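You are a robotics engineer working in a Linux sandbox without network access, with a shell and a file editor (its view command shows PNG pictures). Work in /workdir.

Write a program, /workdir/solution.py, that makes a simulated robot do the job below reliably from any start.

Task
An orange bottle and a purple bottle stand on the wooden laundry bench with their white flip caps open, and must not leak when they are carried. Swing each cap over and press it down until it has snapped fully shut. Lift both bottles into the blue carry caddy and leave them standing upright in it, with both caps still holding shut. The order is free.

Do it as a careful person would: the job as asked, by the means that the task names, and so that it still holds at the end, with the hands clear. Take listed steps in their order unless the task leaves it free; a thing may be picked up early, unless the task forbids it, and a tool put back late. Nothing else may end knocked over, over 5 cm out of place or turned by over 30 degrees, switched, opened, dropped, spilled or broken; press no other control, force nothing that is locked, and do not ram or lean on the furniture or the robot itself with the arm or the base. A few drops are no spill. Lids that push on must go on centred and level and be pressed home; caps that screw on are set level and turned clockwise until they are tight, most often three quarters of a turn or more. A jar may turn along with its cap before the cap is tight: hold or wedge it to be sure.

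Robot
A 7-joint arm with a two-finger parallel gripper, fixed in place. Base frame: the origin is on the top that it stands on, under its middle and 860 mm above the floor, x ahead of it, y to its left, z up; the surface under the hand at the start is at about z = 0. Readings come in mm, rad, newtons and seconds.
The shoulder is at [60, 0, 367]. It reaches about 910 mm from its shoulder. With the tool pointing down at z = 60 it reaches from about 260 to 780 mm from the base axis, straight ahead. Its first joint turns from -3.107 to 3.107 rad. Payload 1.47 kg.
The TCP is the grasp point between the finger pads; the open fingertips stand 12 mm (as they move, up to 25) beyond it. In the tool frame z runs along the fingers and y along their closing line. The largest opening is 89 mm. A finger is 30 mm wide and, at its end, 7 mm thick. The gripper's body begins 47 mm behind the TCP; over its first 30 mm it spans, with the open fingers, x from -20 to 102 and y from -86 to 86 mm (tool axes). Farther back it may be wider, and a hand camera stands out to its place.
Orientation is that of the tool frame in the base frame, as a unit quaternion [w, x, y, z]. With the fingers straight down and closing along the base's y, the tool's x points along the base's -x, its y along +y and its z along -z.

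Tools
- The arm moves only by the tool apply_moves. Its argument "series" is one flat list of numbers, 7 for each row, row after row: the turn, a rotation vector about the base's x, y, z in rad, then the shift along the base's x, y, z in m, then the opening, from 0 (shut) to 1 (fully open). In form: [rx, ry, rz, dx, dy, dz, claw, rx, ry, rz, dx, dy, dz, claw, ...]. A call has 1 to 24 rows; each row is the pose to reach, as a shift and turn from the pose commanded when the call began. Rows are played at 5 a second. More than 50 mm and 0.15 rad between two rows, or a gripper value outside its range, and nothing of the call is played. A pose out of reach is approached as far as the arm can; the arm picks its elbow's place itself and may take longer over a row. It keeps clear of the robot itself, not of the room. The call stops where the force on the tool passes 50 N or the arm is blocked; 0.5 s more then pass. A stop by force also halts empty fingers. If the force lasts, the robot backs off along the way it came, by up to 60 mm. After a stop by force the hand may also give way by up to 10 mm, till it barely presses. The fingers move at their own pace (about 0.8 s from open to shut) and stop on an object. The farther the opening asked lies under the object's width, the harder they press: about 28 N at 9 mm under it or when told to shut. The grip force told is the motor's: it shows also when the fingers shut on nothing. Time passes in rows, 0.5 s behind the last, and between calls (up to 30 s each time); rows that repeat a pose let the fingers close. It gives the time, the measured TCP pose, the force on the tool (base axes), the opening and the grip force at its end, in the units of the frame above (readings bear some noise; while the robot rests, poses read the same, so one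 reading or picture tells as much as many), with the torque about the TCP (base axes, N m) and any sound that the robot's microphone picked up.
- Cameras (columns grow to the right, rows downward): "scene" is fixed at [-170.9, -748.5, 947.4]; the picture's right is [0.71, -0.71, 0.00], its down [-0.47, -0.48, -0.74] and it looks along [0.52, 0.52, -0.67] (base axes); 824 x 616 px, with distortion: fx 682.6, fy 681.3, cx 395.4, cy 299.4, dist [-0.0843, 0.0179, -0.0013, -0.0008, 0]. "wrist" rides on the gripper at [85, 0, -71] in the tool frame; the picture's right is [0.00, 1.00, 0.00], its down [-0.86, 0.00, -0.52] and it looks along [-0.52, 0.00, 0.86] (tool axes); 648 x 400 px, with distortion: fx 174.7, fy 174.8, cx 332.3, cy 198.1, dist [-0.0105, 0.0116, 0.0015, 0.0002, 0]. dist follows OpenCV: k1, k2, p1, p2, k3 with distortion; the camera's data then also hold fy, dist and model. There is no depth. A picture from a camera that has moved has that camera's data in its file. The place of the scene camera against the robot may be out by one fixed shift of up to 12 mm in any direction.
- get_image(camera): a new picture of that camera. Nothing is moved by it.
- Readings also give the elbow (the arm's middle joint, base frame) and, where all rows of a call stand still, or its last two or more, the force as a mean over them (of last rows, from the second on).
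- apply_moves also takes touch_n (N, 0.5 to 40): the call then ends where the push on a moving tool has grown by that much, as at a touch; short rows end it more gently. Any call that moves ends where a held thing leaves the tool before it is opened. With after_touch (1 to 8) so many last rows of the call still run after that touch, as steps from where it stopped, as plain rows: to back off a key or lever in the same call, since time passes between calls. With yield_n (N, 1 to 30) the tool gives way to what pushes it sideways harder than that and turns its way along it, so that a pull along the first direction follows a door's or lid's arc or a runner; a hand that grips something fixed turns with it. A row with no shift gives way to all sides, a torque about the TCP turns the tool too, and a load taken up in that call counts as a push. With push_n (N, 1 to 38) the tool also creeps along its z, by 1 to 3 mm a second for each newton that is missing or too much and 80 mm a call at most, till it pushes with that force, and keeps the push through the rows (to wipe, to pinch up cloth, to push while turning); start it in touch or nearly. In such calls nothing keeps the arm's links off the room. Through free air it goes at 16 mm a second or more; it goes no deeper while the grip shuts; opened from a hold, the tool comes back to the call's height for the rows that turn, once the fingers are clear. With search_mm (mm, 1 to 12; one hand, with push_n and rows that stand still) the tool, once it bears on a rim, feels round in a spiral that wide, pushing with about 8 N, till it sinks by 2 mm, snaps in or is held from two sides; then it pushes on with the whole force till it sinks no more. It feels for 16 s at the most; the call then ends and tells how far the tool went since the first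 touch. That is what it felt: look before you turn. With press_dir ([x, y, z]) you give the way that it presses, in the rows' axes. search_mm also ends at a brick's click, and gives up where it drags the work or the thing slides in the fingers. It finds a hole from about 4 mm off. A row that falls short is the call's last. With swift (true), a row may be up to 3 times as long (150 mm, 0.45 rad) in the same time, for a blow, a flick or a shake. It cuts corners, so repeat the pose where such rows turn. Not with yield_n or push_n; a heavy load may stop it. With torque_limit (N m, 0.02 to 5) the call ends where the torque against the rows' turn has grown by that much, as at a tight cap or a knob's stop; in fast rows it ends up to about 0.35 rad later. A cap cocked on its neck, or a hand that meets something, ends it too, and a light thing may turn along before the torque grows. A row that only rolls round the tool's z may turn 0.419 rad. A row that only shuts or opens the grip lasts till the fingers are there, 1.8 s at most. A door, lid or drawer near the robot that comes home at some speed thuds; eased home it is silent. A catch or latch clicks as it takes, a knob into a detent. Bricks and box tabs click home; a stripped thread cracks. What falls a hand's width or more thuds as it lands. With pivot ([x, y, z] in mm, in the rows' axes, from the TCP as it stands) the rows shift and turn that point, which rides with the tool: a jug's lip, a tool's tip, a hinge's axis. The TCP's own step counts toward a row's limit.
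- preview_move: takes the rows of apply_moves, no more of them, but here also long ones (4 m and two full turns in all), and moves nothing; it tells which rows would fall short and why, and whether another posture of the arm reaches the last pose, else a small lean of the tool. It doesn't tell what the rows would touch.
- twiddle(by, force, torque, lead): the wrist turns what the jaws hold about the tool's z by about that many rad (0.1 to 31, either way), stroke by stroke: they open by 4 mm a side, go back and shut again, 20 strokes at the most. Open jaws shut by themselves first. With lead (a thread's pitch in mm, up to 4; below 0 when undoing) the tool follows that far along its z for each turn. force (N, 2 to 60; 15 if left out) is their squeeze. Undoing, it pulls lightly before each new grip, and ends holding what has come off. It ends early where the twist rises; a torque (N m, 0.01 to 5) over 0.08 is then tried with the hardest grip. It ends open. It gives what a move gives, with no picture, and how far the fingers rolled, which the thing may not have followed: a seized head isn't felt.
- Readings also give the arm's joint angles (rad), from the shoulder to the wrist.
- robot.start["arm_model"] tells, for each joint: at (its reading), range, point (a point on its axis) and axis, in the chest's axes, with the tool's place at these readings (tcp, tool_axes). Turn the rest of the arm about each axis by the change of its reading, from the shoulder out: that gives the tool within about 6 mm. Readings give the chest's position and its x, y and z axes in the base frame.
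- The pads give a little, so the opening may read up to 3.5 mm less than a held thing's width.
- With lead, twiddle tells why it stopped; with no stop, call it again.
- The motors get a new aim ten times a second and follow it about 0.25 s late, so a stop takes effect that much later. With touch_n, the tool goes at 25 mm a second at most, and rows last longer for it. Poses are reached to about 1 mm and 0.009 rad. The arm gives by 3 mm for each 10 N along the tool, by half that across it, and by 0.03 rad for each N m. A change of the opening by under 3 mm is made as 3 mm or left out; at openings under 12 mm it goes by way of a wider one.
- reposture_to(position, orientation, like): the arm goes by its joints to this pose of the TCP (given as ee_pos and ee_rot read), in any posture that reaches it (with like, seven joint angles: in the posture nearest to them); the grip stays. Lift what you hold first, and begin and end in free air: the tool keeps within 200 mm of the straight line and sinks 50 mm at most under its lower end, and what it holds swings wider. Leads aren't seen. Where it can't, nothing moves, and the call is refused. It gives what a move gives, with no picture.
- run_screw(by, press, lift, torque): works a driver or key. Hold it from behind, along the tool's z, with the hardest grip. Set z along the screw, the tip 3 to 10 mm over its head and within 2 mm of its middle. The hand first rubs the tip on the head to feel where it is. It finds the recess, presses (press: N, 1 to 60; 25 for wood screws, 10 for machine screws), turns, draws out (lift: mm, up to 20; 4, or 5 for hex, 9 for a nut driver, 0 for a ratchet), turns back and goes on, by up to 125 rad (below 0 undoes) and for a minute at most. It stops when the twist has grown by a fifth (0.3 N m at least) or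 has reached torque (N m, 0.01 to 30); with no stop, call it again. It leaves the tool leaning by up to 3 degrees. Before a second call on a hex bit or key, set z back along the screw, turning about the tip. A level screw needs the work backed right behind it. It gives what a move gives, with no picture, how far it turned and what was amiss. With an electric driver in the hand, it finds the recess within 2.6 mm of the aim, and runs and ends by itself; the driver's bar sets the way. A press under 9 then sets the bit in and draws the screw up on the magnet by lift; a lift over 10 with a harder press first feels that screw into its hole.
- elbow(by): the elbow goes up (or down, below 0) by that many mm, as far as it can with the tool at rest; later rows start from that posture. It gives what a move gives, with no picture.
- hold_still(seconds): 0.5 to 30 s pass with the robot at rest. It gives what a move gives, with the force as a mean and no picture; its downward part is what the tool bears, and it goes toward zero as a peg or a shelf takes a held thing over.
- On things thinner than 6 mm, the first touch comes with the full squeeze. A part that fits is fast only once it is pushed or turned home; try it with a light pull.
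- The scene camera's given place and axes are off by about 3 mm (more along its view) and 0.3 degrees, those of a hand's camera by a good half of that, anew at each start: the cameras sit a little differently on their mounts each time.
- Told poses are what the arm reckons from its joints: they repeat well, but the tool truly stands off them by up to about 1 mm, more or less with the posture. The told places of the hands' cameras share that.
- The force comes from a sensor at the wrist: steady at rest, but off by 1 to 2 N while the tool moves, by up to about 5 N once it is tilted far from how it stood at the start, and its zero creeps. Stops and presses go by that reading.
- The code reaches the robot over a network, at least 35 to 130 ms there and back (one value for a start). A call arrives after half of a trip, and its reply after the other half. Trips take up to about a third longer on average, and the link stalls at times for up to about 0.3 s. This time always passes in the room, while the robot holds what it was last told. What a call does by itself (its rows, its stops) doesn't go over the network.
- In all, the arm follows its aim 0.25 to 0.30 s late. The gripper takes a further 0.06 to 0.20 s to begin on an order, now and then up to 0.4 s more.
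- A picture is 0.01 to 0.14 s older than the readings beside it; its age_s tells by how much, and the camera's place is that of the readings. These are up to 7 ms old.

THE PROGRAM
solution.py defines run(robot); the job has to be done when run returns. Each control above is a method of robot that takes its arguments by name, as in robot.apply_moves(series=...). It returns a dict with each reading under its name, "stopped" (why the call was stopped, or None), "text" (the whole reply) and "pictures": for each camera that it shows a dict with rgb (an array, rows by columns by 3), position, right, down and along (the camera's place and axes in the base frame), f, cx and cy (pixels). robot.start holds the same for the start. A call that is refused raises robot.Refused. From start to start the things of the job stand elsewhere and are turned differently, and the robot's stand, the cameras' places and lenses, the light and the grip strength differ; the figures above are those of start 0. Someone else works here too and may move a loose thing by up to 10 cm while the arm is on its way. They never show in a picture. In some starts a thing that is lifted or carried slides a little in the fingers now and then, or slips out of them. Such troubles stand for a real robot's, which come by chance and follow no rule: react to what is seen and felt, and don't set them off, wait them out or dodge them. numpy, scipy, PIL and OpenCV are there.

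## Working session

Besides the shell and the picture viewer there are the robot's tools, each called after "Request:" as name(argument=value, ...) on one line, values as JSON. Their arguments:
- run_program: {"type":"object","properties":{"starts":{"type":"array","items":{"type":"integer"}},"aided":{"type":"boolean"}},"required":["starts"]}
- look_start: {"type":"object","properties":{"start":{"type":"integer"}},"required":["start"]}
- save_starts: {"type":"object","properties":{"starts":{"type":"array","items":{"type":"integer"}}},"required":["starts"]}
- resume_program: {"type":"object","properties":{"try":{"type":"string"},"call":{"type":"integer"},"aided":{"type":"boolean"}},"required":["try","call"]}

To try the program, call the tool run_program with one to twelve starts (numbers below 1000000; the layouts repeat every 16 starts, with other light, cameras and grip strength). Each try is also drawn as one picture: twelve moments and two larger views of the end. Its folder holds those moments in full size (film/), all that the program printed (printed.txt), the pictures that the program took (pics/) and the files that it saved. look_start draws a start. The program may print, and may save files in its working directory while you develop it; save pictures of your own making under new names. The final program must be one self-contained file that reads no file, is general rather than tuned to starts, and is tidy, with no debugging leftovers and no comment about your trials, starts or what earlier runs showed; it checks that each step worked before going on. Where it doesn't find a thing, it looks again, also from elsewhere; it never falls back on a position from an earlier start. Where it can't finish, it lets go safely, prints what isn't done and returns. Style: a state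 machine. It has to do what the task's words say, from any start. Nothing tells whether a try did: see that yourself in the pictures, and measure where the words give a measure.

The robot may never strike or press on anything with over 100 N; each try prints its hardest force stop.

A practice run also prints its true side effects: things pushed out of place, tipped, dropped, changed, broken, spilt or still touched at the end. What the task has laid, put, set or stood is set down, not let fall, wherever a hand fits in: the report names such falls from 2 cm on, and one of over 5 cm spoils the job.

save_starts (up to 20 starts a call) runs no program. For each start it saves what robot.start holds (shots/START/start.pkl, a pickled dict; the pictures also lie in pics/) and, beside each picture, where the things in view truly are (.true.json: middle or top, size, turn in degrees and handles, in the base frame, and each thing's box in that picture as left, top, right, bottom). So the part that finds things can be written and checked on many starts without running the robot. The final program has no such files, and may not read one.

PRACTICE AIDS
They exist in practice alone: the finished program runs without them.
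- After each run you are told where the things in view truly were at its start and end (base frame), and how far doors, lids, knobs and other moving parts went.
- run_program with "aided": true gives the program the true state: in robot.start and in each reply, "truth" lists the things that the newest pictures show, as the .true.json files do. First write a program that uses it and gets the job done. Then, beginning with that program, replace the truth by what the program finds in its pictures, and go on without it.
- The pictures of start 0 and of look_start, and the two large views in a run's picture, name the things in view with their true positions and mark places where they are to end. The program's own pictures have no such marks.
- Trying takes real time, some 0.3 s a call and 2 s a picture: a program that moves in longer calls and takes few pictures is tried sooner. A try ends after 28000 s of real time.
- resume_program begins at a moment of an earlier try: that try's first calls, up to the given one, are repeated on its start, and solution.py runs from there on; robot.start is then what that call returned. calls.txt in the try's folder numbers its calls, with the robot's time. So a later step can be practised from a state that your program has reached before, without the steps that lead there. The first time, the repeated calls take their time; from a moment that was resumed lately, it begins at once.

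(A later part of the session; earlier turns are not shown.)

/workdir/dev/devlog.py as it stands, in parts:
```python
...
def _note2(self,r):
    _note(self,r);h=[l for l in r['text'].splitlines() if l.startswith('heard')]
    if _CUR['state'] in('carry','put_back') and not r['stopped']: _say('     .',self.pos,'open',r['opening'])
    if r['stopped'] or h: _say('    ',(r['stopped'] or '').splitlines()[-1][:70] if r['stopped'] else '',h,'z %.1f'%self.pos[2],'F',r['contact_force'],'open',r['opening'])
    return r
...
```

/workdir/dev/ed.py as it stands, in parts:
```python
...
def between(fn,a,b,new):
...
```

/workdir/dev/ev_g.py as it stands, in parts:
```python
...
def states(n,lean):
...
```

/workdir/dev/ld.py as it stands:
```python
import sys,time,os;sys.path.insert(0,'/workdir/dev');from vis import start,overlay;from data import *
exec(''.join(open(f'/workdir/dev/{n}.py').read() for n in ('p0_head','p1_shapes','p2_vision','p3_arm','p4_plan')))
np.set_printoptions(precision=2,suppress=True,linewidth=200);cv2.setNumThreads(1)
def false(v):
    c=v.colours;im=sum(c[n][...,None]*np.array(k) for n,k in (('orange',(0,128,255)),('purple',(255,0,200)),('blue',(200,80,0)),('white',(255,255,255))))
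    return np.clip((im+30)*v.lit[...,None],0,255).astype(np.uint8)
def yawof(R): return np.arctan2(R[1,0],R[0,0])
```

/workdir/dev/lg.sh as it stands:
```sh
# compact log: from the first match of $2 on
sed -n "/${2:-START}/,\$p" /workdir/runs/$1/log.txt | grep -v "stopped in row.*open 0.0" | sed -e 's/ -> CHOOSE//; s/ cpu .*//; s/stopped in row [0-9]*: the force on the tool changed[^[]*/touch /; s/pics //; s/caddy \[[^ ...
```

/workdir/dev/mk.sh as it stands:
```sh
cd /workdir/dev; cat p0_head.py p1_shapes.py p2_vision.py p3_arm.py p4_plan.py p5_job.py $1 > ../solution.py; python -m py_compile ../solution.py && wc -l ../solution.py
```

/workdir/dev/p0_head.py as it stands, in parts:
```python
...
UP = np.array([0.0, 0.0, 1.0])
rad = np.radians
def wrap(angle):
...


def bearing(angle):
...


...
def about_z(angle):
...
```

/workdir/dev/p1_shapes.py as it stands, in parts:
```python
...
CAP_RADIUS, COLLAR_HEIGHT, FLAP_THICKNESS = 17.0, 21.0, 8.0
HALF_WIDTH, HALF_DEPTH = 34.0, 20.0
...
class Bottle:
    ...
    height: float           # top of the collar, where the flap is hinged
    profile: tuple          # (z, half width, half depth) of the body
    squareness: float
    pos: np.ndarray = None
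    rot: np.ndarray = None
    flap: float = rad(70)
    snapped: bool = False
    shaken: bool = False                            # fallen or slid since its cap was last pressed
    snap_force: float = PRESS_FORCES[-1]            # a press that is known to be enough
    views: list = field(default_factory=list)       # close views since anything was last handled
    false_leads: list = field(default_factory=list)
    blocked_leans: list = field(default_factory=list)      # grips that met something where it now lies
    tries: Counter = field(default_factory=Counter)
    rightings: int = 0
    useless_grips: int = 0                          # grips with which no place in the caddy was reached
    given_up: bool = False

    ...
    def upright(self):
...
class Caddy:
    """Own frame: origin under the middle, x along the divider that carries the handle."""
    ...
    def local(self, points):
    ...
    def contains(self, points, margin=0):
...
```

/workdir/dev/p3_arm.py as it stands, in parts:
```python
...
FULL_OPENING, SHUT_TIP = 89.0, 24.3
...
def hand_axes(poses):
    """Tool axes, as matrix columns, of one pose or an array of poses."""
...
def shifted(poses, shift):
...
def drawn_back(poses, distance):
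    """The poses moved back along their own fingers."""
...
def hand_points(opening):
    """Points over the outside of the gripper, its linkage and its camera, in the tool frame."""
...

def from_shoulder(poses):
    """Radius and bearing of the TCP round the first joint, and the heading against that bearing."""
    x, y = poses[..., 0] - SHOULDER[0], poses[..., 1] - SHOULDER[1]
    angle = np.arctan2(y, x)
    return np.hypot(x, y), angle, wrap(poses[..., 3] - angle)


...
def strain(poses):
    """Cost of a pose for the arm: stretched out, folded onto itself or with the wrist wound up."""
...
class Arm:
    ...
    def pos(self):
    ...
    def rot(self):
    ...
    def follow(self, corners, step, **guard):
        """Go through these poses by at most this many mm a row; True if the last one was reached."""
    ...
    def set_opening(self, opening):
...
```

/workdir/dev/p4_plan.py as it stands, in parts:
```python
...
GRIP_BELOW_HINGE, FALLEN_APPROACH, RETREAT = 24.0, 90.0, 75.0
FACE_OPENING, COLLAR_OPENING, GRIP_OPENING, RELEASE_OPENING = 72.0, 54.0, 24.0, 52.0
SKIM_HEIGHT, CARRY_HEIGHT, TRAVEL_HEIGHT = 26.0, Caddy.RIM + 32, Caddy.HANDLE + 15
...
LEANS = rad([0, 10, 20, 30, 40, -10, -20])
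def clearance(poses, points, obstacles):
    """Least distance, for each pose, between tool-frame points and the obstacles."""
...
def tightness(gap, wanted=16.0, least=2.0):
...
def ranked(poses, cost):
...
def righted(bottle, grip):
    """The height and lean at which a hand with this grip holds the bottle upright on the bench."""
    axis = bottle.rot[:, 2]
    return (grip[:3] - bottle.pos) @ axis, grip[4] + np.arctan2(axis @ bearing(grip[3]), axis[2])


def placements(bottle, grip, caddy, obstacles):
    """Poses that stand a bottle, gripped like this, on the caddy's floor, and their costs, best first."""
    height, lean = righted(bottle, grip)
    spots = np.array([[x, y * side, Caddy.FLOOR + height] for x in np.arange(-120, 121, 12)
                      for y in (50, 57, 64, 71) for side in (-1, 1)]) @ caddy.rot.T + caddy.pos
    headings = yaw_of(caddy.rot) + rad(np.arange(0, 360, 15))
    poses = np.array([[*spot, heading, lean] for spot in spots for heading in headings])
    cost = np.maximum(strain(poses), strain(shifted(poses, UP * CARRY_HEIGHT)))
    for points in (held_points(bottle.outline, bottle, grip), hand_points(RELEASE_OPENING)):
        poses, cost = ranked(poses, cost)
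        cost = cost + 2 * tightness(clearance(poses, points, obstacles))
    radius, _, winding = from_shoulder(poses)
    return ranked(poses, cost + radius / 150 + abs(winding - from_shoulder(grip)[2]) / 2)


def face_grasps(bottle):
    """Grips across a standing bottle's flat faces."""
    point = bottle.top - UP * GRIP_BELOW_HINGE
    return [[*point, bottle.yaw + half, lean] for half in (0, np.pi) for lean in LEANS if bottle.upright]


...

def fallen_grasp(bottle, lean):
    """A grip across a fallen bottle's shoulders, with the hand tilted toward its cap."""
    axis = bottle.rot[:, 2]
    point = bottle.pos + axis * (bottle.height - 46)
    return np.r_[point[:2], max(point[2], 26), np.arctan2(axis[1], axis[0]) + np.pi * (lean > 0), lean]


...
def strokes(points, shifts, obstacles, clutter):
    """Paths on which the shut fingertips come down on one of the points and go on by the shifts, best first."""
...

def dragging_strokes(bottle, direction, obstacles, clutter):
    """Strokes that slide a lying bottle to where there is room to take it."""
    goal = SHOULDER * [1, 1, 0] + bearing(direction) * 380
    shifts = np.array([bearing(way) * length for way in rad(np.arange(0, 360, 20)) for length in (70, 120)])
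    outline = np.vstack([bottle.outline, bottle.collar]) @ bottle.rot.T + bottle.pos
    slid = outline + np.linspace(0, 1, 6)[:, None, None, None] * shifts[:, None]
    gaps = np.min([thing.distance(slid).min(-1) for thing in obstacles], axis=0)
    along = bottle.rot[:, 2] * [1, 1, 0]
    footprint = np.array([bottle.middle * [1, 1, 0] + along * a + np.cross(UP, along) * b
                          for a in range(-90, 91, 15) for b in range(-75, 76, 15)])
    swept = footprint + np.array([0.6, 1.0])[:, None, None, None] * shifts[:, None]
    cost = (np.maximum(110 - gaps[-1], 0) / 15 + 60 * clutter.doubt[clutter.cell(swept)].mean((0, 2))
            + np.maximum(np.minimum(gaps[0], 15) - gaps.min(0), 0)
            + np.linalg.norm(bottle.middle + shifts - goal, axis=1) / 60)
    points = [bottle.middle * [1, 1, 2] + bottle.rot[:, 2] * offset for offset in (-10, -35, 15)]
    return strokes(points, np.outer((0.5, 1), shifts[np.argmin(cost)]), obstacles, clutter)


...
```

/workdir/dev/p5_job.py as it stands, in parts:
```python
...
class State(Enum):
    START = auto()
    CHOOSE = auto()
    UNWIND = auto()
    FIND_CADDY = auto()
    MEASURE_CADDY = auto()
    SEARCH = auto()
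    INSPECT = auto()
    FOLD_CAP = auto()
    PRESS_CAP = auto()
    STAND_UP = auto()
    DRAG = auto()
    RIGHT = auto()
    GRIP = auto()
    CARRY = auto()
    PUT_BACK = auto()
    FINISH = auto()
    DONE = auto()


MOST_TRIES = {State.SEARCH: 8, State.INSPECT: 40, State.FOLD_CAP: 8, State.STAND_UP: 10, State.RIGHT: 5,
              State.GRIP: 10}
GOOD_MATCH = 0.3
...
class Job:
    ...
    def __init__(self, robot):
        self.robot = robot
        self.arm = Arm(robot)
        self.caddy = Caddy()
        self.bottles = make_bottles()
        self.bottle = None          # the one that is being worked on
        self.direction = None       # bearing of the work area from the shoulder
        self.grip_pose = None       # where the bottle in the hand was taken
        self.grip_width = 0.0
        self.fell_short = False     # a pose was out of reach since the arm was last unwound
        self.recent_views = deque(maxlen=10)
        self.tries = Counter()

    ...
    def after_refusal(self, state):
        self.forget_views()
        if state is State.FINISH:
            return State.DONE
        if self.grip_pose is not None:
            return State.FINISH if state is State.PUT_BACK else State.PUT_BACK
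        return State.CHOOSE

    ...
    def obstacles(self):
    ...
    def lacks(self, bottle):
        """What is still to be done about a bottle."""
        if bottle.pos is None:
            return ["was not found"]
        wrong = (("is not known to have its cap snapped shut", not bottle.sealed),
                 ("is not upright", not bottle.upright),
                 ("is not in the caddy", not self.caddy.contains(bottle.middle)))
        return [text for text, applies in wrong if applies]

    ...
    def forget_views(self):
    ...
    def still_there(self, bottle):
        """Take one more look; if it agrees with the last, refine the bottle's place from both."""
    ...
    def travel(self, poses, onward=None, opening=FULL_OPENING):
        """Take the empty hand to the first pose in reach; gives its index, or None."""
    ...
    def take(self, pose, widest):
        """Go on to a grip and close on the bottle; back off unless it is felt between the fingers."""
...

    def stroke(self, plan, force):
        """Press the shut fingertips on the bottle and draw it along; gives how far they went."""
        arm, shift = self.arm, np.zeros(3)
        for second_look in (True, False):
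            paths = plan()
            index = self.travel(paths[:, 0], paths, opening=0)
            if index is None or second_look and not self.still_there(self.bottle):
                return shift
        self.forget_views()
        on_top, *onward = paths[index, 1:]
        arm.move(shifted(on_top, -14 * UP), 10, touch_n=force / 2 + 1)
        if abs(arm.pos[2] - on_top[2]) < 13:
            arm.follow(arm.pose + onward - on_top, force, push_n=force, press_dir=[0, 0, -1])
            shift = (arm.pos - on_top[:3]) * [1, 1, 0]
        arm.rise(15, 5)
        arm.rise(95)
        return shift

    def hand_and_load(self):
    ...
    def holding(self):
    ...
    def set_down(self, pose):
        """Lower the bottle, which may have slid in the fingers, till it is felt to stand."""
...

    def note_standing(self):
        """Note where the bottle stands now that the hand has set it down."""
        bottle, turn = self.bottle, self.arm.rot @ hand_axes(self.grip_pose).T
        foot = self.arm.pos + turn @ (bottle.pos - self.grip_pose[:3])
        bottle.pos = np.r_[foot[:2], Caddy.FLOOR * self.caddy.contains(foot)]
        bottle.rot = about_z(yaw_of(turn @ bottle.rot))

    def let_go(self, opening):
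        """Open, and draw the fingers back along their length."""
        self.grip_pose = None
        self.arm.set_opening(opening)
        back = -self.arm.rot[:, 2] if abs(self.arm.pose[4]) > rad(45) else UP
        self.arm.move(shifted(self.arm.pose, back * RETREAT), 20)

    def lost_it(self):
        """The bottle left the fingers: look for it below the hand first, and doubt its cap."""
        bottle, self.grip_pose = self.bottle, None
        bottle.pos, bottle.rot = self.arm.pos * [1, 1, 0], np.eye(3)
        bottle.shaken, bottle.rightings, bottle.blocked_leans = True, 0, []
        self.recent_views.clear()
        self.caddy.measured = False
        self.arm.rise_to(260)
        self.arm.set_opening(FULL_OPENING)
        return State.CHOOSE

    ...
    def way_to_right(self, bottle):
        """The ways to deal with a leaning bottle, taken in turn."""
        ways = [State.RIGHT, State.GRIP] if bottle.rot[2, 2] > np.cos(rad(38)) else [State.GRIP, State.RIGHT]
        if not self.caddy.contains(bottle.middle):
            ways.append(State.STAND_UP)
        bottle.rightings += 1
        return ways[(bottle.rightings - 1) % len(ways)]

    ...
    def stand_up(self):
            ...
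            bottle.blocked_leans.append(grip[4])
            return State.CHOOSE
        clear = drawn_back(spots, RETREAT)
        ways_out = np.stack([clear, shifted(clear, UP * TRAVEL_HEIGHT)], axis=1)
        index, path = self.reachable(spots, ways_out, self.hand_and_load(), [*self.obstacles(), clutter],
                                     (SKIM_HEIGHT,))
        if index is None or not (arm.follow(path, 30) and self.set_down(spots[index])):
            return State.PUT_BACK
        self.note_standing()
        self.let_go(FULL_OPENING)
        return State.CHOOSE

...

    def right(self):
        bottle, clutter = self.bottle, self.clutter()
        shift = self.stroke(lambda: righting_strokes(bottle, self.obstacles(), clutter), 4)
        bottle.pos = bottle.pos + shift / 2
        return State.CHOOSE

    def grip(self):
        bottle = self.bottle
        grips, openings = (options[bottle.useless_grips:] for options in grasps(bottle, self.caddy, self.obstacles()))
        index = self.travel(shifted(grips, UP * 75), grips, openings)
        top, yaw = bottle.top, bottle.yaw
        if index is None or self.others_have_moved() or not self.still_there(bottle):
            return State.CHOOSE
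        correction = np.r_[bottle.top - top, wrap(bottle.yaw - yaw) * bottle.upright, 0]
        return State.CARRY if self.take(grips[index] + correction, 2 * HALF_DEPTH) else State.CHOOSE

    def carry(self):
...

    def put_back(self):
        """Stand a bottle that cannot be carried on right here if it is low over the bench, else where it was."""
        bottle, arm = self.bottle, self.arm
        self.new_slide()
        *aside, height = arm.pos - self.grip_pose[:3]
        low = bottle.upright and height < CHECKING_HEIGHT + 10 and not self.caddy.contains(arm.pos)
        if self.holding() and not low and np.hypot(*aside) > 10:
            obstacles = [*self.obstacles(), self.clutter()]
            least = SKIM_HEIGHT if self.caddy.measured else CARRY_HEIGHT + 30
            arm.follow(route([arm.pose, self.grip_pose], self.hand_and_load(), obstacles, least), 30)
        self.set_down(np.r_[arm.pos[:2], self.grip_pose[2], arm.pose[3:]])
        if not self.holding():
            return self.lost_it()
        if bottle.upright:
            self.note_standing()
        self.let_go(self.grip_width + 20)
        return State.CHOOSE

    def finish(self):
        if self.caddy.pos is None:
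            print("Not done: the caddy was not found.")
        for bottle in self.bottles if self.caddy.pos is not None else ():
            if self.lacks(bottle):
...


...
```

```bash
cd /workdir; sh dev/lg.sh 030_start86 "held thing" | grep -v "^[0-9.]* \. " | head -40; echo; sh dev/lg.sh 030_start84 "held thing" | grep -v "^[0-9.]* \. " | head -20; cat dev/pics.py; cat dev/ev_g.py
```

```text
73.2 stopped in row 4: the held thing left the tool; the commanded pose is ['heard: thud'] z 180.5 F [0.1, -0.8, 0.5] open 24.1
73.2 CARRY [11] lean -20 cerr [1.3 3.7] 0.0 orange [381. 176.9 66. ] yaw 82 flap 0 up S -> PUT_BACK
76.4 PUT_BACK lean -20 orange [652.7 66. 66. ] yaw 0 flap 0 up S err [-1.3 -1. ] -63
79.3 MEASURE_CADDY [12] lean 30 cerr [1.9 2.5] 1.1 orange [651.2 62.6 66. ] yaw 1 flap 0 up S err [ 17.2 -24.4] -80
81.9 INSPECT [13] lean 20 orange [633.4 87.5 68.1] yaw -101 flap 0 TIP34 S err [-0.6 0.5] -2
84.6 INSPECT [14] lean -0 orange [634.2 88. 68.4] yaw -99 flap 0 TIP34 S err [0.2 1. ] 0
101.3 RIGHT [15] lean 0 orange [670.3 82.8 74.9] yaw -99 flap 0 TIP34 S err [36.3 -4.2] 0
102.8 INSPECT [16] lean -0 orange [640.2 86.6 65.8] yaw -101 flap 0 TIP39 S err [-1.8 -0.4] -1
117.7 RIGHT [17] lean 0 orange [642.2 86.6 72.8] yaw -102 flap 0 TIP38 S err [ 0.2 -0.4] -2
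121.1 INSPECT [18] lean -0 orange [682.3 75.1 36.5] yaw -96 flap 0 TIP78 S err [2.3 0.1] 1
123.4 INSPECT [19] lean 0 orange [682.3 75.8 32.2] yaw -97 flap 0 TIP82 S err [2.3 0.8] 0
123.4 STAND_UP lean 0 orange [682.3 75.8 32.2] yaw -97 flap 0 TIP82 S err [2.3 0.8] 0
127.6 INSPECT [20] lean -0 purple [296.8 -17.8 61. ] yaw -25 flap 0 up S err [-1.2 0.2] -2
140.0 GRIP [21, 22] lean -20 purple [296.8 -17.1 61. ] yaw -27 flap 0 up S err [-1.2 0.9] -4 -> CARRY
143.7 stopped in row 5: the held thing left the tool; the commanded pose is z 124.1 F [-1.6, -1.3, -0.3] open 24.5
143.7 CARRY lean -21 cerr [1.9 2.5] 1.1 purple [296.8 -17.1 61. ] yaw -27 flap 0 up S -> PUT_BACK
147.1 PUT_BACK lean -21 purple [400.8 -31.6 61. ] yaw 0 flap 0 up S err [102.8 -13.6] 23
149.7 MEASURE_CADDY [23] lean 30 cerr [1.6 4.2] 0.3 purple [400.8 -31.6 61. ] yaw 0 flap 0 up S err [93.8 -8.6] 21
152.7 INSPECT [24] lean 0 purple [305.2 -23.1 61. ] yaw -17 flap 0 up S err [-1.8 -0.1] 4
154.5 INSPECT [25] lean -0 purple [305.9 -23.4 61. ] yaw -22 flap 0 up S err [-1.1 -0.4] -1
163.7 FOLD_CAP [26] lean -0 purple [306.6 -22.6 61. ] yaw -22 flap 0 up S err [-0.4 0.4] -1 -> PRESS_CAP
171.1 INSPECT [27] lean -0 purple [306.6 -23. 61. ] yaw -22 flap 0 up S err [-0.4 -0. ] -1
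183.2 GRIP [28, 29] lean -20 purple [305.5 -23. 61. ] yaw -22 flap 0 up S err [-1.5 -0. ] -1 -> CARRY
194.5 touch z 106.2 F [-1.1, -1.0, -2.2] open 37.4
197.7 CARRY [30] lean -20 cerr [1.6 4.2] 0.3 purple [652.5 -47.9 65. ] yaw -60 flap 0 up S
200.6 INSPECT [31] lean 20 purple [653.5 -48.9 65. ] yaw -59 flap 0 up S err [1.5 0.1] 1
202.3 FINISH lean 20 purple [653.5 -48.9 65. ] yaw -59 flap 0 up S err [1.5 0.1] 1 -> DONE

73.3 stopped in row 7: the held thing left the tool; the commanded pose is z 250.4 F [0.8, -0.4, -0.1] open 24.1
73.3 CARRY lean 20 cerr [2.5 0.8] -0.4 purple [395.3 -22. 61. ] yaw 138 flap 0 up S -> PUT_BACK
76.4 PUT_BACK lean 20 purple [756. 102.6 61. ] yaw 0 flap 0 up S err [361. 123.6] 41
78.1 MEASURE_CADDY [12] lean 30 cerr [2.1 0.9] 0.3 purple [759.2 103. 61. ] yaw -0 flap 0 up S err [-8.8 28. ] -37
79.6 INSPECT [13] lean 20 purple [769.7 75. 65. ] yaw -139 flap 0 up S err [ 1.7 -0. ] 4
89.9 FOLD_CAP [14] lean 30 purple [768.9 75. 65. ] yaw -139 flap 0 up S err [ 0.9 -0. ] 4 -> PRESS_CAP
98.6 INSPECT [15] lean 20 purple [769.9 75. 65. ] yaw -146 flap 0 up S err [ 1.9 -0. ] -1
102.8 INSPECT [16] lean 0 orange [308.9 69.3 66. ] yaw 2 flap 0 up S err [0.9 0.3] 0
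109.1 UNWIND lean 0 orange [308.9 69.3 66. ] yaw 2 flap 0 up S err [0.9 0.3] 0
121.6 GRIP [17, 18] lean 10 orange [308.9 69.7 66. ] yaw 4 flap 0 up S err [0.9 0.7] 2 -> CARRY
134.0 touch z 111.5 F [0.0, -0.2, -2.1] open 40.0
136.8 CARRY [19] lean 10 cerr [2.1 0.9] 0.3 orange [ 745.4 -112.6 70. ] yaw -35 flap 0 up S
138.6 INSPECT [20] lean 20 orange [ 745.4 -112.1 70. ] yaw -39 flap 0 up S err [ 1.4 -1.1] -2
141.0 INSPECT [21] lean 20 purple [769.9 75. 65. ] yaw -144 flap 0 up S err [ 1.9 -0. ] 1
142.6 FINISH lean 20 purple [769.9 75. 65. ] yaw -144 flap 0 up S err [ 1.9 -0. ] 1 -> DONE
import cv2,numpy as np,pickle,sys
ims=[];C={}
for a in sys.argv[1:]:
    d,i=a.split(':')
    if d not in C: C[d]=pickle.load(open(f'/workdir/runs/{d}/log.pkl','rb'))
    l=C[d][int(i)];im=l['pic']['rgb'][:,:,::-1].copy()
    im=im[:340,80:580].copy() if l['cam']=='wrist' else cv2.resize(im[56:],(500,340))
    cv2.putText(im,f"{d[4:]}:{i} {l['tag']}",(5,20),0,.6,(0,255,0),2);ims.append(im)
while len(ims)%3: ims.append(ims[0]*0)
cv2.imwrite('/tmp/w.png',np.vstack([np.hstack(ims[i:i+3]) for i in range(0,len(ims),3)]))
exec(open('/workdir/dev/ld.py').read())
rng=np.random.default_rng(1)
CAD=[(498,-508,-35),(704,18,179),(760,5,0),(810,5,0),(806,-11,-95),(884,32,0),(891,-40,3),(512,-502,128),(577,-569,-45),(860,5,0)]
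def states(n,lean):
    while n:
        cad=Caddy();x,y,a=CAD[rng.integers(len(CAD))];cad.pos=np.array([x,y,0.]);cad.rot=rz(a);b=make_bottles()[rng.integers(2)];b.flap=0;b.snapped=True
        loc=np.array([[sx*rng.uniform(75,135),sy*rng.uniform(35,85),4] for sx in(-1,1) for sy in(-1,1)])@cad.rot.T+cad.pos
        p=loc[np.argsort(np.linalg.norm(loc-SHOULDER,axis=1))[rng.integers(2)]];R=rz(a+90+rng.normal()*35+180*rng.integers(2))
        P=np.vstack([b.body,b.collar,b.lid(0)]);P=P[P[:,2]>2]
        if cad.distance(P@R.T+p).min()<0: continue
        b.pos,b.rot,t=p,R,0
        if lean:
            e=p-R[:,1]*17
            for t in range(1,80):
                T=Rotation.from_rotvec(R[:,0]*rad(t)).as_matrix();b.pos,b.rot=e+T@(p-e),T@R
                if cad.distance(P@b.rot.T+b.pos).min()<0: break
            if not 16<t<56: continue
        n-=1;yield cad,b,t
if __name__=='__main__':
  for lean in (0,1):
    out=[]
    for cad,b,t in states(50,lean):
        g,o=grasps(b,cad,[Stand,cad]);l=cad.local(b.top)
        gap=clearance(g[0],hand_points(o[0]),[cad]) if len(g) else -1
        out.append((t,b.colour[0],abs(l[0]),abs(l[1]),len(g),gap))
    print('lean',lean,'feasible',sum(o[4]>0 for o in out),'of',len(out))
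    print(' '.join('%d%s(%d,%d):%d'%(o[0],o[1],o[2],o[3],o[5]) for o in sorted(out) if lean or o[5]<5))
```

```bash
cd /workdir; python dev/pics.py 030_start86:13 030_start86:14 030_start86:15 030_start86:16 030_start86:17 030_start86:18; sed -n '/^84.6/,/^121/p' runs/030_start86/log.txt | cut -c1-200; grep -n "push_n\|touch_n" runs/030_start86/calls.txt | cut -c1-150 | sed -n 10,24p
```

```text
84.6 INSPECT pics [14] lean -0  orange [634.2  88.   68.4] yaw -99 flap 0 TIP34 snapped err [0.2 1. ] 0 -> CHOOSE cpu 0.9 J [ 0.2  0.5 -0.   1.7  0.   1.   0.5] E [232.  29. 608.]
94.3      stopped in row 13: the force on the tool changed by as much as was ask [] z 164.4 F [-0.3, -0.4, -0.4] open 0.0
101.3 RIGHT pics [15] lean 0  orange [670.3  82.8  74.9] yaw -99 flap 0 TIP34 snapped err [36.3 -4.2] 0 -> CHOOSE cpu 0.4 J [ 0.1  0.6  0.1  1.5 -0.1  1.1 -0.4] E [258.  17. 589.]
102.8 INSPECT pics [16] lean -0  orange [640.2  86.6  65.8] yaw -101 flap 0 TIP39 snapped err [-1.8 -0.4] -1 -> CHOOSE cpu 1.3 J [ 0.1  0.5  0.   1.4 -0.   1.2  0. ] E [254.  24. 592.]
117.7 RIGHT pics [17] lean 0  orange [642.2  86.6  72.8] yaw -102 flap 0 TIP38 snapped err [ 0.2 -0.4] -2 -> CHOOSE cpu 0.4 J [ 0.   0.3  0.2  1.8 -0.1  1.  -0.6] E [202.  12. 628.]
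121.1 INSPECT pics [18] lean -0  orange [682.3  75.1  36.5] yaw -96 flap 0 TIP78 snapped err [2.3 0.1] 1 -> CHOOSE cpu 0.9 J [ 0.2  0.5 -0.   1.7  0.   1.   0.5] E [239.  28. 603.]
```

View /tmp/w.png

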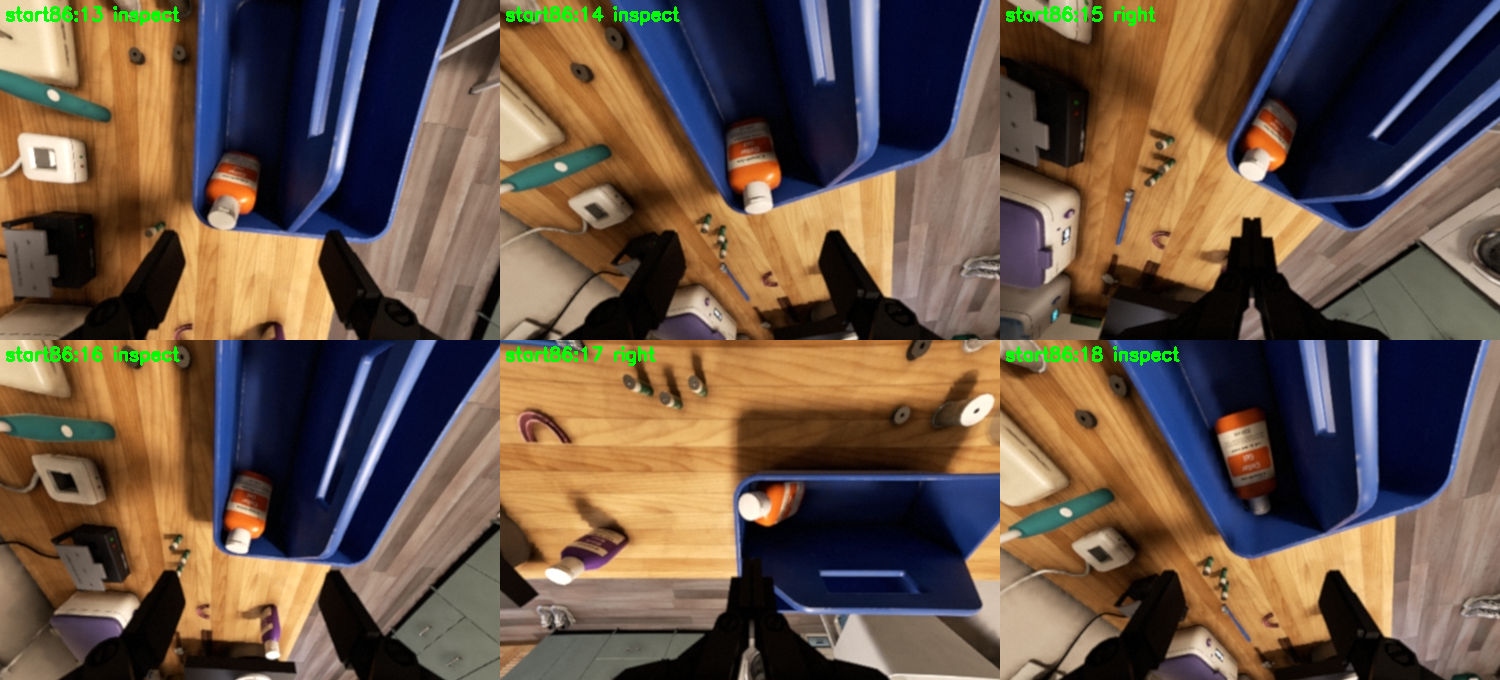

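```bash
cd /workdir; cat dev/ld.py; cat > dev/ev_p.py <<'E'
exec(open('/workdir/dev/ev_g.py').read().split("if __name__")[0])
import sys
PINCH_OPENING=float(sys.argv[1]);SK=float(sys.argv[2])
def pinches(bottle,obstacles):
    axis=bottle.rot[:,2];hinge=np.cross(axis,UP)/np.hypot(*axis[:2]);tilt=np.arccos(axis[2])
    edge=bottle.pos-np.cross(hinge,axis)*HALF_DEPTH
    way=np.arctan2(axis[1],axis[0])
    paths=[];ex=[]
    for half,turn,lean,depth,aside in itertools.product((0,np.pi),rad([0,-15,15,-30,30,-45,45]),rad(np.arange(-40,41,10)),(2,6,12),(-9,0,9)):
        heading=way+half+turn
        x,y,z=hand_axes(np.r_[0,0,0,heading,lean]).T
        if abs(y@axis)>SK or -z@axis<np.cos(rad(55)): continue
        p=bottle.top-axis*depth+x*aside-z*SHUT_TIP
        path=[]
        for s in np.linspace(0,1,4):
            R=Rotation.from_rotvec(hinge*tilt*s)
            a=R.apply(z)
            path.append([*(edge+R.apply(p-edge)),heading,np.arctan2(a@bearing(heading),-a[2])])
        paths.append(path);ex.append((depth,aside,np.degrees(turn),np.degrees(lean)))
    paths=np.array(paths);ex=np.array(ex)
    pts=np.vstack([hand_points(w) for w in (PINCH_OPENING,34)])
    gap=clearance(paths,pts,obstacles).min(1)
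    ok=np.isfinite(strain(paths).max(1))
    gap[~ok]=-99
    i=np.argmax(np.minimum(gap,6)+ex[:,0]/10-abs(ex[:,1])/20-abs(ex[:,2])/30)
    return gap[i],ex[i]
out=[]
for cad,b,t in states(60,1):
    g,e=pinches(b,[Stand,cad]);l=cad.local(b.top)
    out.append((t,b.colour[0],abs(l[0]),abs(l[1]),g,*e))
print('feasible>1',sum(o[4]>1 for o in out),'>-1',sum(o[4]>-1 for o in out),'of',len(out))
if len(sys.argv)>3: print('\n'.join('%d%s(%d,%d): gap %.0f depth %d aside %d turn %d lean %d'%o for o in sorted(out)))
E
export OPENBLAS_NUM_THREADS=1; python dev/ev_p.py 46 0.2 & python dev/ev_p.py 42 0.35 & python dev/ev_p.py 46 0.35 v > /tmp/o; wait; cat /tmp/o | paste - - 
```

```text
import sys,time,os;sys.path.insert(0,'/workdir/dev');from vis import start,overlay;from data import *
exec(''.join(open(f'/workdir/dev/{n}.py').read() for n in ('p0_head','p1_shapes','p2_vision','p3_arm','p4_plan')))
np.set_printoptions(precision=2,suppress=True,linewidth=200);cv2.setNumThreads(1)
def false(v):
    c=v.colours;im=sum(c[n][...,None]*np.array(k) for n,k in (('orange',(0,128,255)),('purple',(255,0,200)),('blue',(200,80,0)),('white',(255,255,255))))
    return np.clip((im+30)*v.lit[...,None],0,255).astype(np.uint8)
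def yawof(R): return np.arctan2(R[1,0],R[0,0])
feasible>1 25 >-1 36 of 60
feasible>1 44 >-1 50 of 60
feasible>1 41 >-1 48 of 60	17o(125,26): gap 7 depth 12 aside 0 turn -45 lean 40
17p(102,24): gap 5 depth 2 aside -9 turn -29 lean 10	19p(84,25): gap 8 depth 12 aside 0 turn 0 lean 10
20o(57,24): gap 1 depth 12 aside -9 turn 0 lean 29	20o(125,35): gap 9 depth 12 aside -9 turn 29 lean 20
20o(141,98): gap 7 depth 2 aside 0 turn 0 lean -10	20o(155,35): gap 7 depth 2 aside -9 turn 29 lean 20
20p(156,56): gap 1 depth 2 aside 0 turn 45 lean -10	21p(156,55): gap 4 depth 2 aside 9 turn -14 lean 40
22o(161,56): gap 7 depth 2 aside 0 turn 29 lean -29	22p(110,106): gap -1 depth 2 aside 0 turn -14 lean -40
22p(151,53): gap 6 depth 12 aside 9 turn -29 lean 40	22p(156,58): gap 5 depth 2 aside 9 turn 14 lean 40
23p(152,45): gap 2 depth 6 aside 9 turn 29 lean 40	24p(71,34): gap 4 depth 2 aside -9 turn -45 lean 20
24p(151,75): gap 7 depth 2 aside 0 turn 14 lean 29	24p(151,59): gap 7 depth 2 aside -9 turn -29 lean -40
24p(152,80): gap 3 depth 6 aside 9 turn 0 lean 40	24p(152,90): gap 2 depth 6 aside -9 turn 0 lean -40
25o(67,104): gap 8 depth 12 aside -9 turn 14 lean -29	25o(159,72): gap 7 depth 2 aside 0 turn -29 lean -20
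25p(139,103): gap 2 depth 6 aside -9 turn 14 lean -20	26o(115,24): gap 7 depth 12 aside 0 turn -14 lean 10
26o(161,37): gap 4 depth 2 aside 9 turn 45 lean -20	26p(151,84): gap 4 depth 2 aside -9 turn -14 lean -40
26p(151,67): gap -0 depth 6 aside -9 turn 14 lean -40	27o(38,103): gap 10 depth 12 aside 9 turn -29 lean 29
27p(45,98): gap -1 depth 2 aside 9 turn -45 lean 20	27p(47,99): gap 8 depth 12 aside -9 turn 45 lean -29
27p(133,23): gap 6 depth 12 aside -9 turn 45 lean 10	28o(155,90): gap 4 depth 2 aside -9 turn -29 lean -20
28o(159,46): gap 4 depth 12 aside 9 turn -29 lean 40	28o(160,75): gap 6 depth 2 aside 0 turn -45 lean -29
28o(161,55): gap 6 depth 2 aside 0 turn -45 lean -29	28p(69,101): gap 7 depth 12 aside -9 turn 45 lean -29
28p(125,25): gap 8 depth 12 aside 0 turn -29 lean 10	28p(151,67): gap -0 depth 2 aside 9 turn -14 lean -29
29o(158,57): gap 5 depth 2 aside 0 turn -45 lean -29	29p(67,25): gap 9 depth 12 aside 0 turn 29 lean 10
29p(152,87): gap 1 depth 2 aside -9 turn 0 lean -40	30o(19,31): gap 7 depth 12 aside -9 turn 29 lean 20
30p(39,104): gap -4 depth 6 aside 0 turn -14 lean 10	31o(66,35): gap 1 depth 2 aside -9 turn 29 lean 20
31o(152,53): gap 3 depth 2 aside 9 turn -29 lean 40	31o(157,41): gap -2 depth 6 aside 9 turn 29 lean -40
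31p(135,101): gap -4 depth 12 aside 0 turn 0 lean -40	32o(59,92): gap 7 depth 6 aside -9 turn -29 lean -40
32o(153,70): gap -2 depth 6 aside 9 turn 29 lean -40	33o(33,33): gap -6 depth 12 aside 0 turn 0 lean 20
33p(143,103): gap -1 depth 6 aside -9 turn 29 lean -29	34o(120,102): gap 7 depth 12 aside -9 turn -29 lean -40
35o(29,26): gap 6 depth 6 aside -9 turn -29 lean 20	35o(153,82): gap -0 depth 12 aside -9 turn 29 lean -29
35p(152,78): gap -4 depth 12 aside 0 turn 0 lean 40	36p(62,102): gap 4 depth 6 aside -9 turn 29 lean -40
36p(151,42): gap -5 depth 12 aside 0 turn 0 lean 29	40p(51,87): gap 1 depth 12 aside 9 turn -29 lean -10
42p(14,95): gap -4 depth 12 aside -9 turn 29 lean 10	43o(32,26): gap -2 depth 12 aside -9 turn 29 lean 10
44o(35,28): gap -5 depth 12 aside -9 turn 0 lean 10	
```

```bash
cd /workdir/dev; mkdir -p old/v30; cp p?_*.py old/v30/; cat > /tmp/e.py <<'E'
import sys;sys.path.insert(0,'/workdir/dev');from ed import *
f='p1_shapes.py'
sub(f,"""    snap_force: float""","""    fell: bool = False                              # it left the fingers and has not been set down since
    snap_force: float""")
f='p4_plan.py'
sub(f,"FACE_OPENING, COLLAR_OPENING, GRIP_OPENING, RELEASE_OPENING = 72.0, 54.0, 24.0, 52.0",
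      "FACE_OPENING, COLLAR_OPENING, PINCH_OPENING, GRIP_OPENING, RELEASE_OPENING = 72.0, 54.0, 45.0, 24.0, 52.0")
sub(f,"""    height, lean = righted(bottle, grip)
    spots = np.array([[x, y * side, Caddy.FLOOR + height] for x in np.arange(-120, 121, 12)
""","""    spots = np.array([[x, y * side, Caddy.FLOOR + grip[2] - bottle.pos[2]] for x in np.arange(-120, 121, 12)
""")
sub(f,"poses = np.array([[*spot, heading, lean] for spot in spots for heading in headings])","poses = np.array([[*spot, heading, grip[4]] for spot in spots for heading in headings])")
between(f,"def face_grasps","def fallen_grasp(",'''def roomier(pose, points, obstacles):
    """A pose close to this one at which the tool-frame points are well clear of the obstacles."""
    shifts = np.array([[x, y, 0, 0, 0] for x, y in itertools.product(range(-24, 25, 6), repeat=2)])
    cost = tightness(clearance(pose + shifts, points, obstacles), least=-np.inf) + np.linalg.norm(shifts, axis=1) / 20
    return pose + shifts[np.argmin(cost + np.minimum(strain(pose + shifts), 1e3))]


def face_grasps(bottle):
    """Grips across a standing bottle's flat faces."""
    point = bottle.top - UP * GRIP_BELOW_HINGE
    return np.array([[*point, bottle.yaw + half, lean] for half in (0, np.pi) for lean in LEANS])


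def collar_grasps(bottle):
    """Grips round the cap's collar with the fingertips just above the shoulders."""
    return drawn_back(np.array([[*(bottle.top + UP * (8 * np.cos(lean) + 15 * abs(np.sin(lean)) - 17)), heading, lean]
                                for heading in rad(np.arange(0, 360, 15)) for lean in LEANS]), 16)


def grasps(bottle, caddy, obstacles):
    """Grips that also suit setting the bottle down in the caddy, best first, and the opening to come in with."""
    grips, costs = [], []
    for poses, opening, extra in ((face_grasps(bottle), FACE_OPENING, 0), (collar_grasps(bottle), COLLAR_OPENING, 15)):
        cost = np.maximum(strain(poses), strain(shifted(poses, UP * CARRY_HEIGHT))) + 2 * abs(poses[:, 4])
        cost += tightness(clearance(poses, closing_points(opening), obstacles))
        for pose, so_far in itertools.islice(zip(*ranked(poses, cost)), 8):
            grips.append([*pose, opening])
            costs.append(so_far + extra + placements(bottle, pose, caddy, obstacles)[1].min(initial=np.inf))
    grips = ranked(np.reshape(grips, (-1, 6)), np.array(costs))[0]
    return grips[:, :5], grips[:, 5]


def tilt_vector(bottle):
    """The rotation vector that turns a leaning bottle upright."""
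    axis = bottle.rot[:, 2]
    return np.cross(axis, UP) / np.hypot(*axis[:2]) * np.arccos(axis[2])


def righting_swings(bottle, obstacles):
    """Paths on which the fingers pinch a leaning bottle's cap and swing it up over its base, best first."""
    axis, turns = bottle.rot[:, 2], Rotation.from_rotvec(np.outer(np.linspace(0, 1, 4), tilt_vector(bottle)))
    paths, costs = [], []
    for heading, lean in itertools.product(rad(np.arange(0, 360, 15)), rad(np.arange(-40, 41, 10))):
        ahead, across, along = hand_axes(np.r_[0, 0, 0, heading, lean]).T
        if abs(across @ axis) < 0.33 and -along @ axis > np.cos(rad(55)):
            for depth, aside in itertools.product((3, 7, 12), (-8, 0, 8)):
                grip = np.r_[bottle.top - axis * depth + ahead * aside - along * SHUT_TIP, heading, lean]
                arc = np.c_[bottle.pos + turns.apply(grip[:3] - bottle.pos),
                            np.linspace(grip[3:], [heading, righted(bottle, grip)[1]], 4)]
                paths.append([shifted(grip, UP * 75), *arc])
                costs.append(12 * abs(across @ axis) + 3 * along @ axis + (abs(aside) - depth) / 5)
    paths = np.array(paths)
    gap = clearance(paths, closing_points(PINCH_OPENING), obstacles).min(1)
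    return ranked(paths, costs + strain(paths).max(1) + 4 * tightness(gap, 8, -4))[0][:12]


''')
between(f,"    axis = bottle.rot[:, 2]\n    hinge = np.cross","def dragging_strokes",'''    axis, tilt = bottle.rot[:, 2], tilt_vector(bottle)
    hinge = tilt / np.linalg.norm(tilt)
    uphill = np.cross(hinge, axis)
    crest = bottle.top + axis * FLAP_THICKNESS + uphill * CAP_RADIUS
    points = [crest - np.cross(hinge, UP) * back - 3 * UP for back in (10, 3, 17)]
    lever = points[0] - bottle.pos + uphill * HALF_DEPTH
    turns = Rotation.from_rotvec(np.outer(np.arange(1, 4) / 3, tilt - hinge * rad(6)))
    return strokes(points, turns.apply(lever) - lever, obstacles, clutter)


''')
f='p3_arm.py'
sub(f,"def from_shoulder",'''def closing_points(opening):
    """The hand's points as the fingers close on a bottle from this opening."""
    return np.vstack([hand_points(width) for width in np.linspace(opening, 2 * CAP_RADIUS, 3)])


def from_shoulder''')
f='p5_job.py'
sub(f,"    RIGHT = auto()\n","    SWING_UP = auto()\n    STROKE_UP = auto()\n")
sub(f,"    PUT_BACK = auto()\n","    SET_AGAIN = auto()\n    PUT_BACK = auto()\n")
sub(f,"""State.STAND_UP: 10, State.RIGHT: 5,
              State.GRIP: 10}""","""State.STAND_UP: 10, State.SWING_UP: 8,
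              State.STROKE_UP: 5, State.GRIP: 10}""")
sub(f,"""                 ("is not in the caddy", not self.caddy.contains(bottle.middle)))""",
"""                 ("is not in the caddy", not self.caddy.contains(bottle.middle)),
                 ("fell and was not set down again", bottle.fell))""")
between(f,"    def stroke(self","        self.forget_views()\n        on_top",'''    def line_up(self, plan, opening):
        """Go to the start of a planned path, look again from there and plan anew; gives the rest of it, or None."""
        for second_look in (True, False):
            paths = plan()
            index = self.travel(paths[:, 0], paths, opening)
            if index is None or second_look and not self.still_there(self.bottle):
                return None
        return paths[index, 1:]

    def stroke(self, plan, force):
        """Press the shut fingertips on the bottle and draw it along; gives how far they went."""
        arm, shift = self.arm, np.zeros(3)
        path = self.line_up(plan, 0)
        if path is None:
            return shift
''')
sub(f,"on_top, *onward = paths[index, 1:]","on_top, *onward = path")
sub(f,"""        self.grip_pose = None
        self.arm.set_opening(opening)
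""","""        self.grip_pose, self.bottle.fell = None, False
        self.arm.set_opening(opening)
""")
sub(f,"""    def lost_it(self):""",'''    def leave_here(self, height):
        """Set the bottle down straight below the hand, which holds it on the ground at this height, and let go."""
        self.set_down(np.r_[self.arm.pos[:2], height, self.arm.pose[3:]])
        if not self.holding():
            return self.lost_it()
        self.note_place()
        self.let_go(self.grip_width + 14)
        return State.CHOOSE

    def lost_it(self):''')
between(f,"    def note_standing","    def let_go",'''    def note_place(self):
        """Note where the bottle is now that the hand has set it down."""
        bottle, turn = self.bottle, self.arm.rot @ hand_axes(self.grip_pose).T
        bottle.pos, bottle.rot = self.arm.pos + turn @ (bottle.pos - self.grip_pose[:3]), turn @ bottle.rot
        if bottle.rot[2, 2] > np.cos(rad(15)):
            bottle.pos[2], bottle.rot = Caddy.FLOOR * self.caddy.contains(bottle.pos), about_z(bottle.yaw)

''')
s=open(f).read().replace('self.note_standing()','self.note_place()');open(f,'w').write(s)
sub(f,"bottle.shaken, bottle.rightings, bottle.blocked_leans = True, 0, []","bottle.fell, bottle.shaken, bottle.rightings, bottle.blocked_leans = True, True, 0, []")
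between(f,"        ways = [State.RIGHT","        bottle.rightings += 1",'''        in_caddy = self.caddy.contains(bottle.middle)
        ways = [State.SWING_UP, State.SWING_UP if in_caddy else State.STAND_UP, State.STROKE_UP]
''')
sub(f,"""    def right(self):
""",'''    def swing_up(self):
        bottle = self.bottle
        path = self.line_up(lambda: righting_swings(bottle, self.obstacles()), PINCH_OPENING)
        if path is None or not self.take(path[0], 2 * CAP_RADIUS):
            return State.CHOOSE
        self.arm.follow(self.arm.pose + path[1:] - path[0], 6)
        return self.leave_here(righted(bottle, self.grip_pose)[0])

    def stroke_up(self):
''')
sub(f,"""wrap(bottle.yaw - yaw) * bottle.upright, 0]
        return State.CARRY if self.take(grips[index] + correction, 2 * HALF_DEPTH) else State.CHOOSE
""","""wrap(bottle.yaw - yaw), 0]
        if not self.take(grips[index] + correction, 2 * HALF_DEPTH):
            return State.CHOOSE
        return State.SET_AGAIN if self.caddy.contains(bottle.middle) else State.CARRY
""")
sub(f,"""    def put_back(self):""",'''    def set_again(self):
        """Lift a bottle that fell into the caddy off its floor and set it down by touch, clear of the walls."""
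        spot = roomier(self.grip_pose, self.hand_and_load(), self.obstacles())
        self.arm.follow(shifted(np.array([self.grip_pose, spot]), UP * SKIM_HEIGHT), 12)
        return self.leave_here(spot[2])

    def put_back(self):''')
between(f,"        self.set_down(np.r_[arm.pos[:2], self.grip_pose[2]","    def finish",'''        return self.leave_here(self.grip_pose[2])

''')
E
python /tmp/e.py; sed -i "s/if _CUR\['state'\] in('carry','put_back')/if _CUR['state'] in('carry','put_back','swing_up','set_again')/" devlog.py; cd ..; sh dev/mk.sh devlog.py; awk 'length>120' dev/p?_*.py; grep -n "def righted" -B2 -A6 dev/p4_plan.py
cat > dev/ev_p.py <<'E'
exec(open('/workdir/dev/ev_g.py').read().split("if __name__")[0])
out=[];t0=time.time()
for cad,b,t in states(40,1):
    P=righting_swings(b,[Stand,cad]);l=cad.local(b.top)
    if len(P):
        p=P[0];g=clearance(p,closing_points(45),[cad]).min();ax=hand_axes(p[1]);tip=p[1,:3]+ax[:,2]*SHUT_TIP
        out.append('%d%s(%d,%d) gap %.0f depth %.0f skew %.2f lean %.0f>%.0f'%(t,b.colour[0],abs(l[0]),abs(l[1]),g,(b.top-tip)@b.rot[:,2],ax[:,1]@b.rot[:,2],np.degrees(p[1,4]),np.degrees(p[-1,4])))
    else: out.append('%d%s(%d,%d) NONE'%(t,b.colour[0],abs(l[0]),abs(l[1])))
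print('\n'.join(sorted(out)));print((time.time()-t0)/40)
E
OPENBLAS_NUM_THREADS=1 python dev/ev_p.py | paste - -
```

```text
1617 ../solution.py
127-
128-
129:def righted(bottle, grip):
130-    """The height and lean at which a hand with this grip holds the bottle upright on the bench."""
131-    axis = bottle.rot[:, 2]
132-    return (grip[:3] - bottle.pos) @ axis, grip[4] + np.arctan2(axis @ bearing(grip[3]), axis[2])
133-
134-
135-def placements(bottle, grip, caddy, obstacles):
17o(125,26) gap 9 depth 15 skew -0.22 lean 10>21	17p(102,24) gap 5 depth 13 skew -0.14 lean 30>45
20o(125,35) gap 8 depth 12 skew -0.27 lean -10>-22	20o(141,98) gap 7 depth 3 skew 0.07 lean 10>-10
20o(155,35) gap 7 depth 3 skew -0.29 lean -10>-21	20p(156,56) gap 0 depth 4 skew 0.00 lean 40>20
22p(151,53) gap 6 depth 10 skew 0.21 lean 30>12	23p(152,45) gap 3 depth 0 skew -0.21 lean 40>20
24p(151,75) gap 5 depth 10 skew 0.08 lean 40>16	24p(152,80) gap 5 depth 1 skew 0.04 lean 40>16
24p(152,90) gap 1 depth 5 skew -0.05 lean 40>16	25o(159,72) gap 7 depth 3 skew 0.26 lean 20>-0
25p(139,103) gap 3 depth 8 skew 0.14 lean -20>4	26o(115,24) gap 7 depth 12 skew 0.04 lean -10>-36
26o(161,37) gap 4 depth 3 skew -0.31 lean 20>1	26p(151,67) gap -1 depth 5 skew -0.12 lean 40>15
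27p(45,98) gap -4 depth 7 skew -0.25 lean 30>53	28o(155,90) gap 1 depth 10 skew -0.01 lean 40>12
28o(159,46) gap 5 depth 5 skew 0.19 lean 40>14	28o(160,75) gap 5 depth 1 skew -0.02 lean 40>12
28o(161,55) gap 5 depth 3 skew 0.28 lean 30>7	28p(125,25) gap 9 depth 12 skew 0.21 lean -10>-36
28p(151,67) gap 1 depth 1 skew 0.16 lean 40>14	29o(158,57) gap 4 depth 3 skew 0.25 lean 30>4
29p(152,87) gap 1 depth 1 skew -0.01 lean 40>11	30o(19,31) gap 8 depth 17 skew 0.28 lean 20>45
30p(39,104) gap -4 depth 12 skew 0.11 lean 10>39	31o(152,53) gap 4 depth 5 skew 0.27 lean 40>13
31o(66,35) gap 5 depth 8 skew 0.31 lean 20>46	31p(135,101) gap -3 depth 4 skew -0.05 lean 40>9
32o(153,70) gap -2 depth 7 skew 0.15 lean 40>9	33o(33,33) NONE
33p(143,103) gap -2 depth 2 skew -0.07 lean 40>7	35o(29,26) gap 4 depth 18 skew -0.22 lean 20>53
35p(152,78) gap -2 depth 11 skew 0.14 lean 40>6	36p(151,42) NONE
40p(51,87) gap 1 depth 9 skew 0.25 lean -20>18	42p(14,95) NONE
43o(32,26) NONE	44o(35,28) NONE
0.268449866771698	
```

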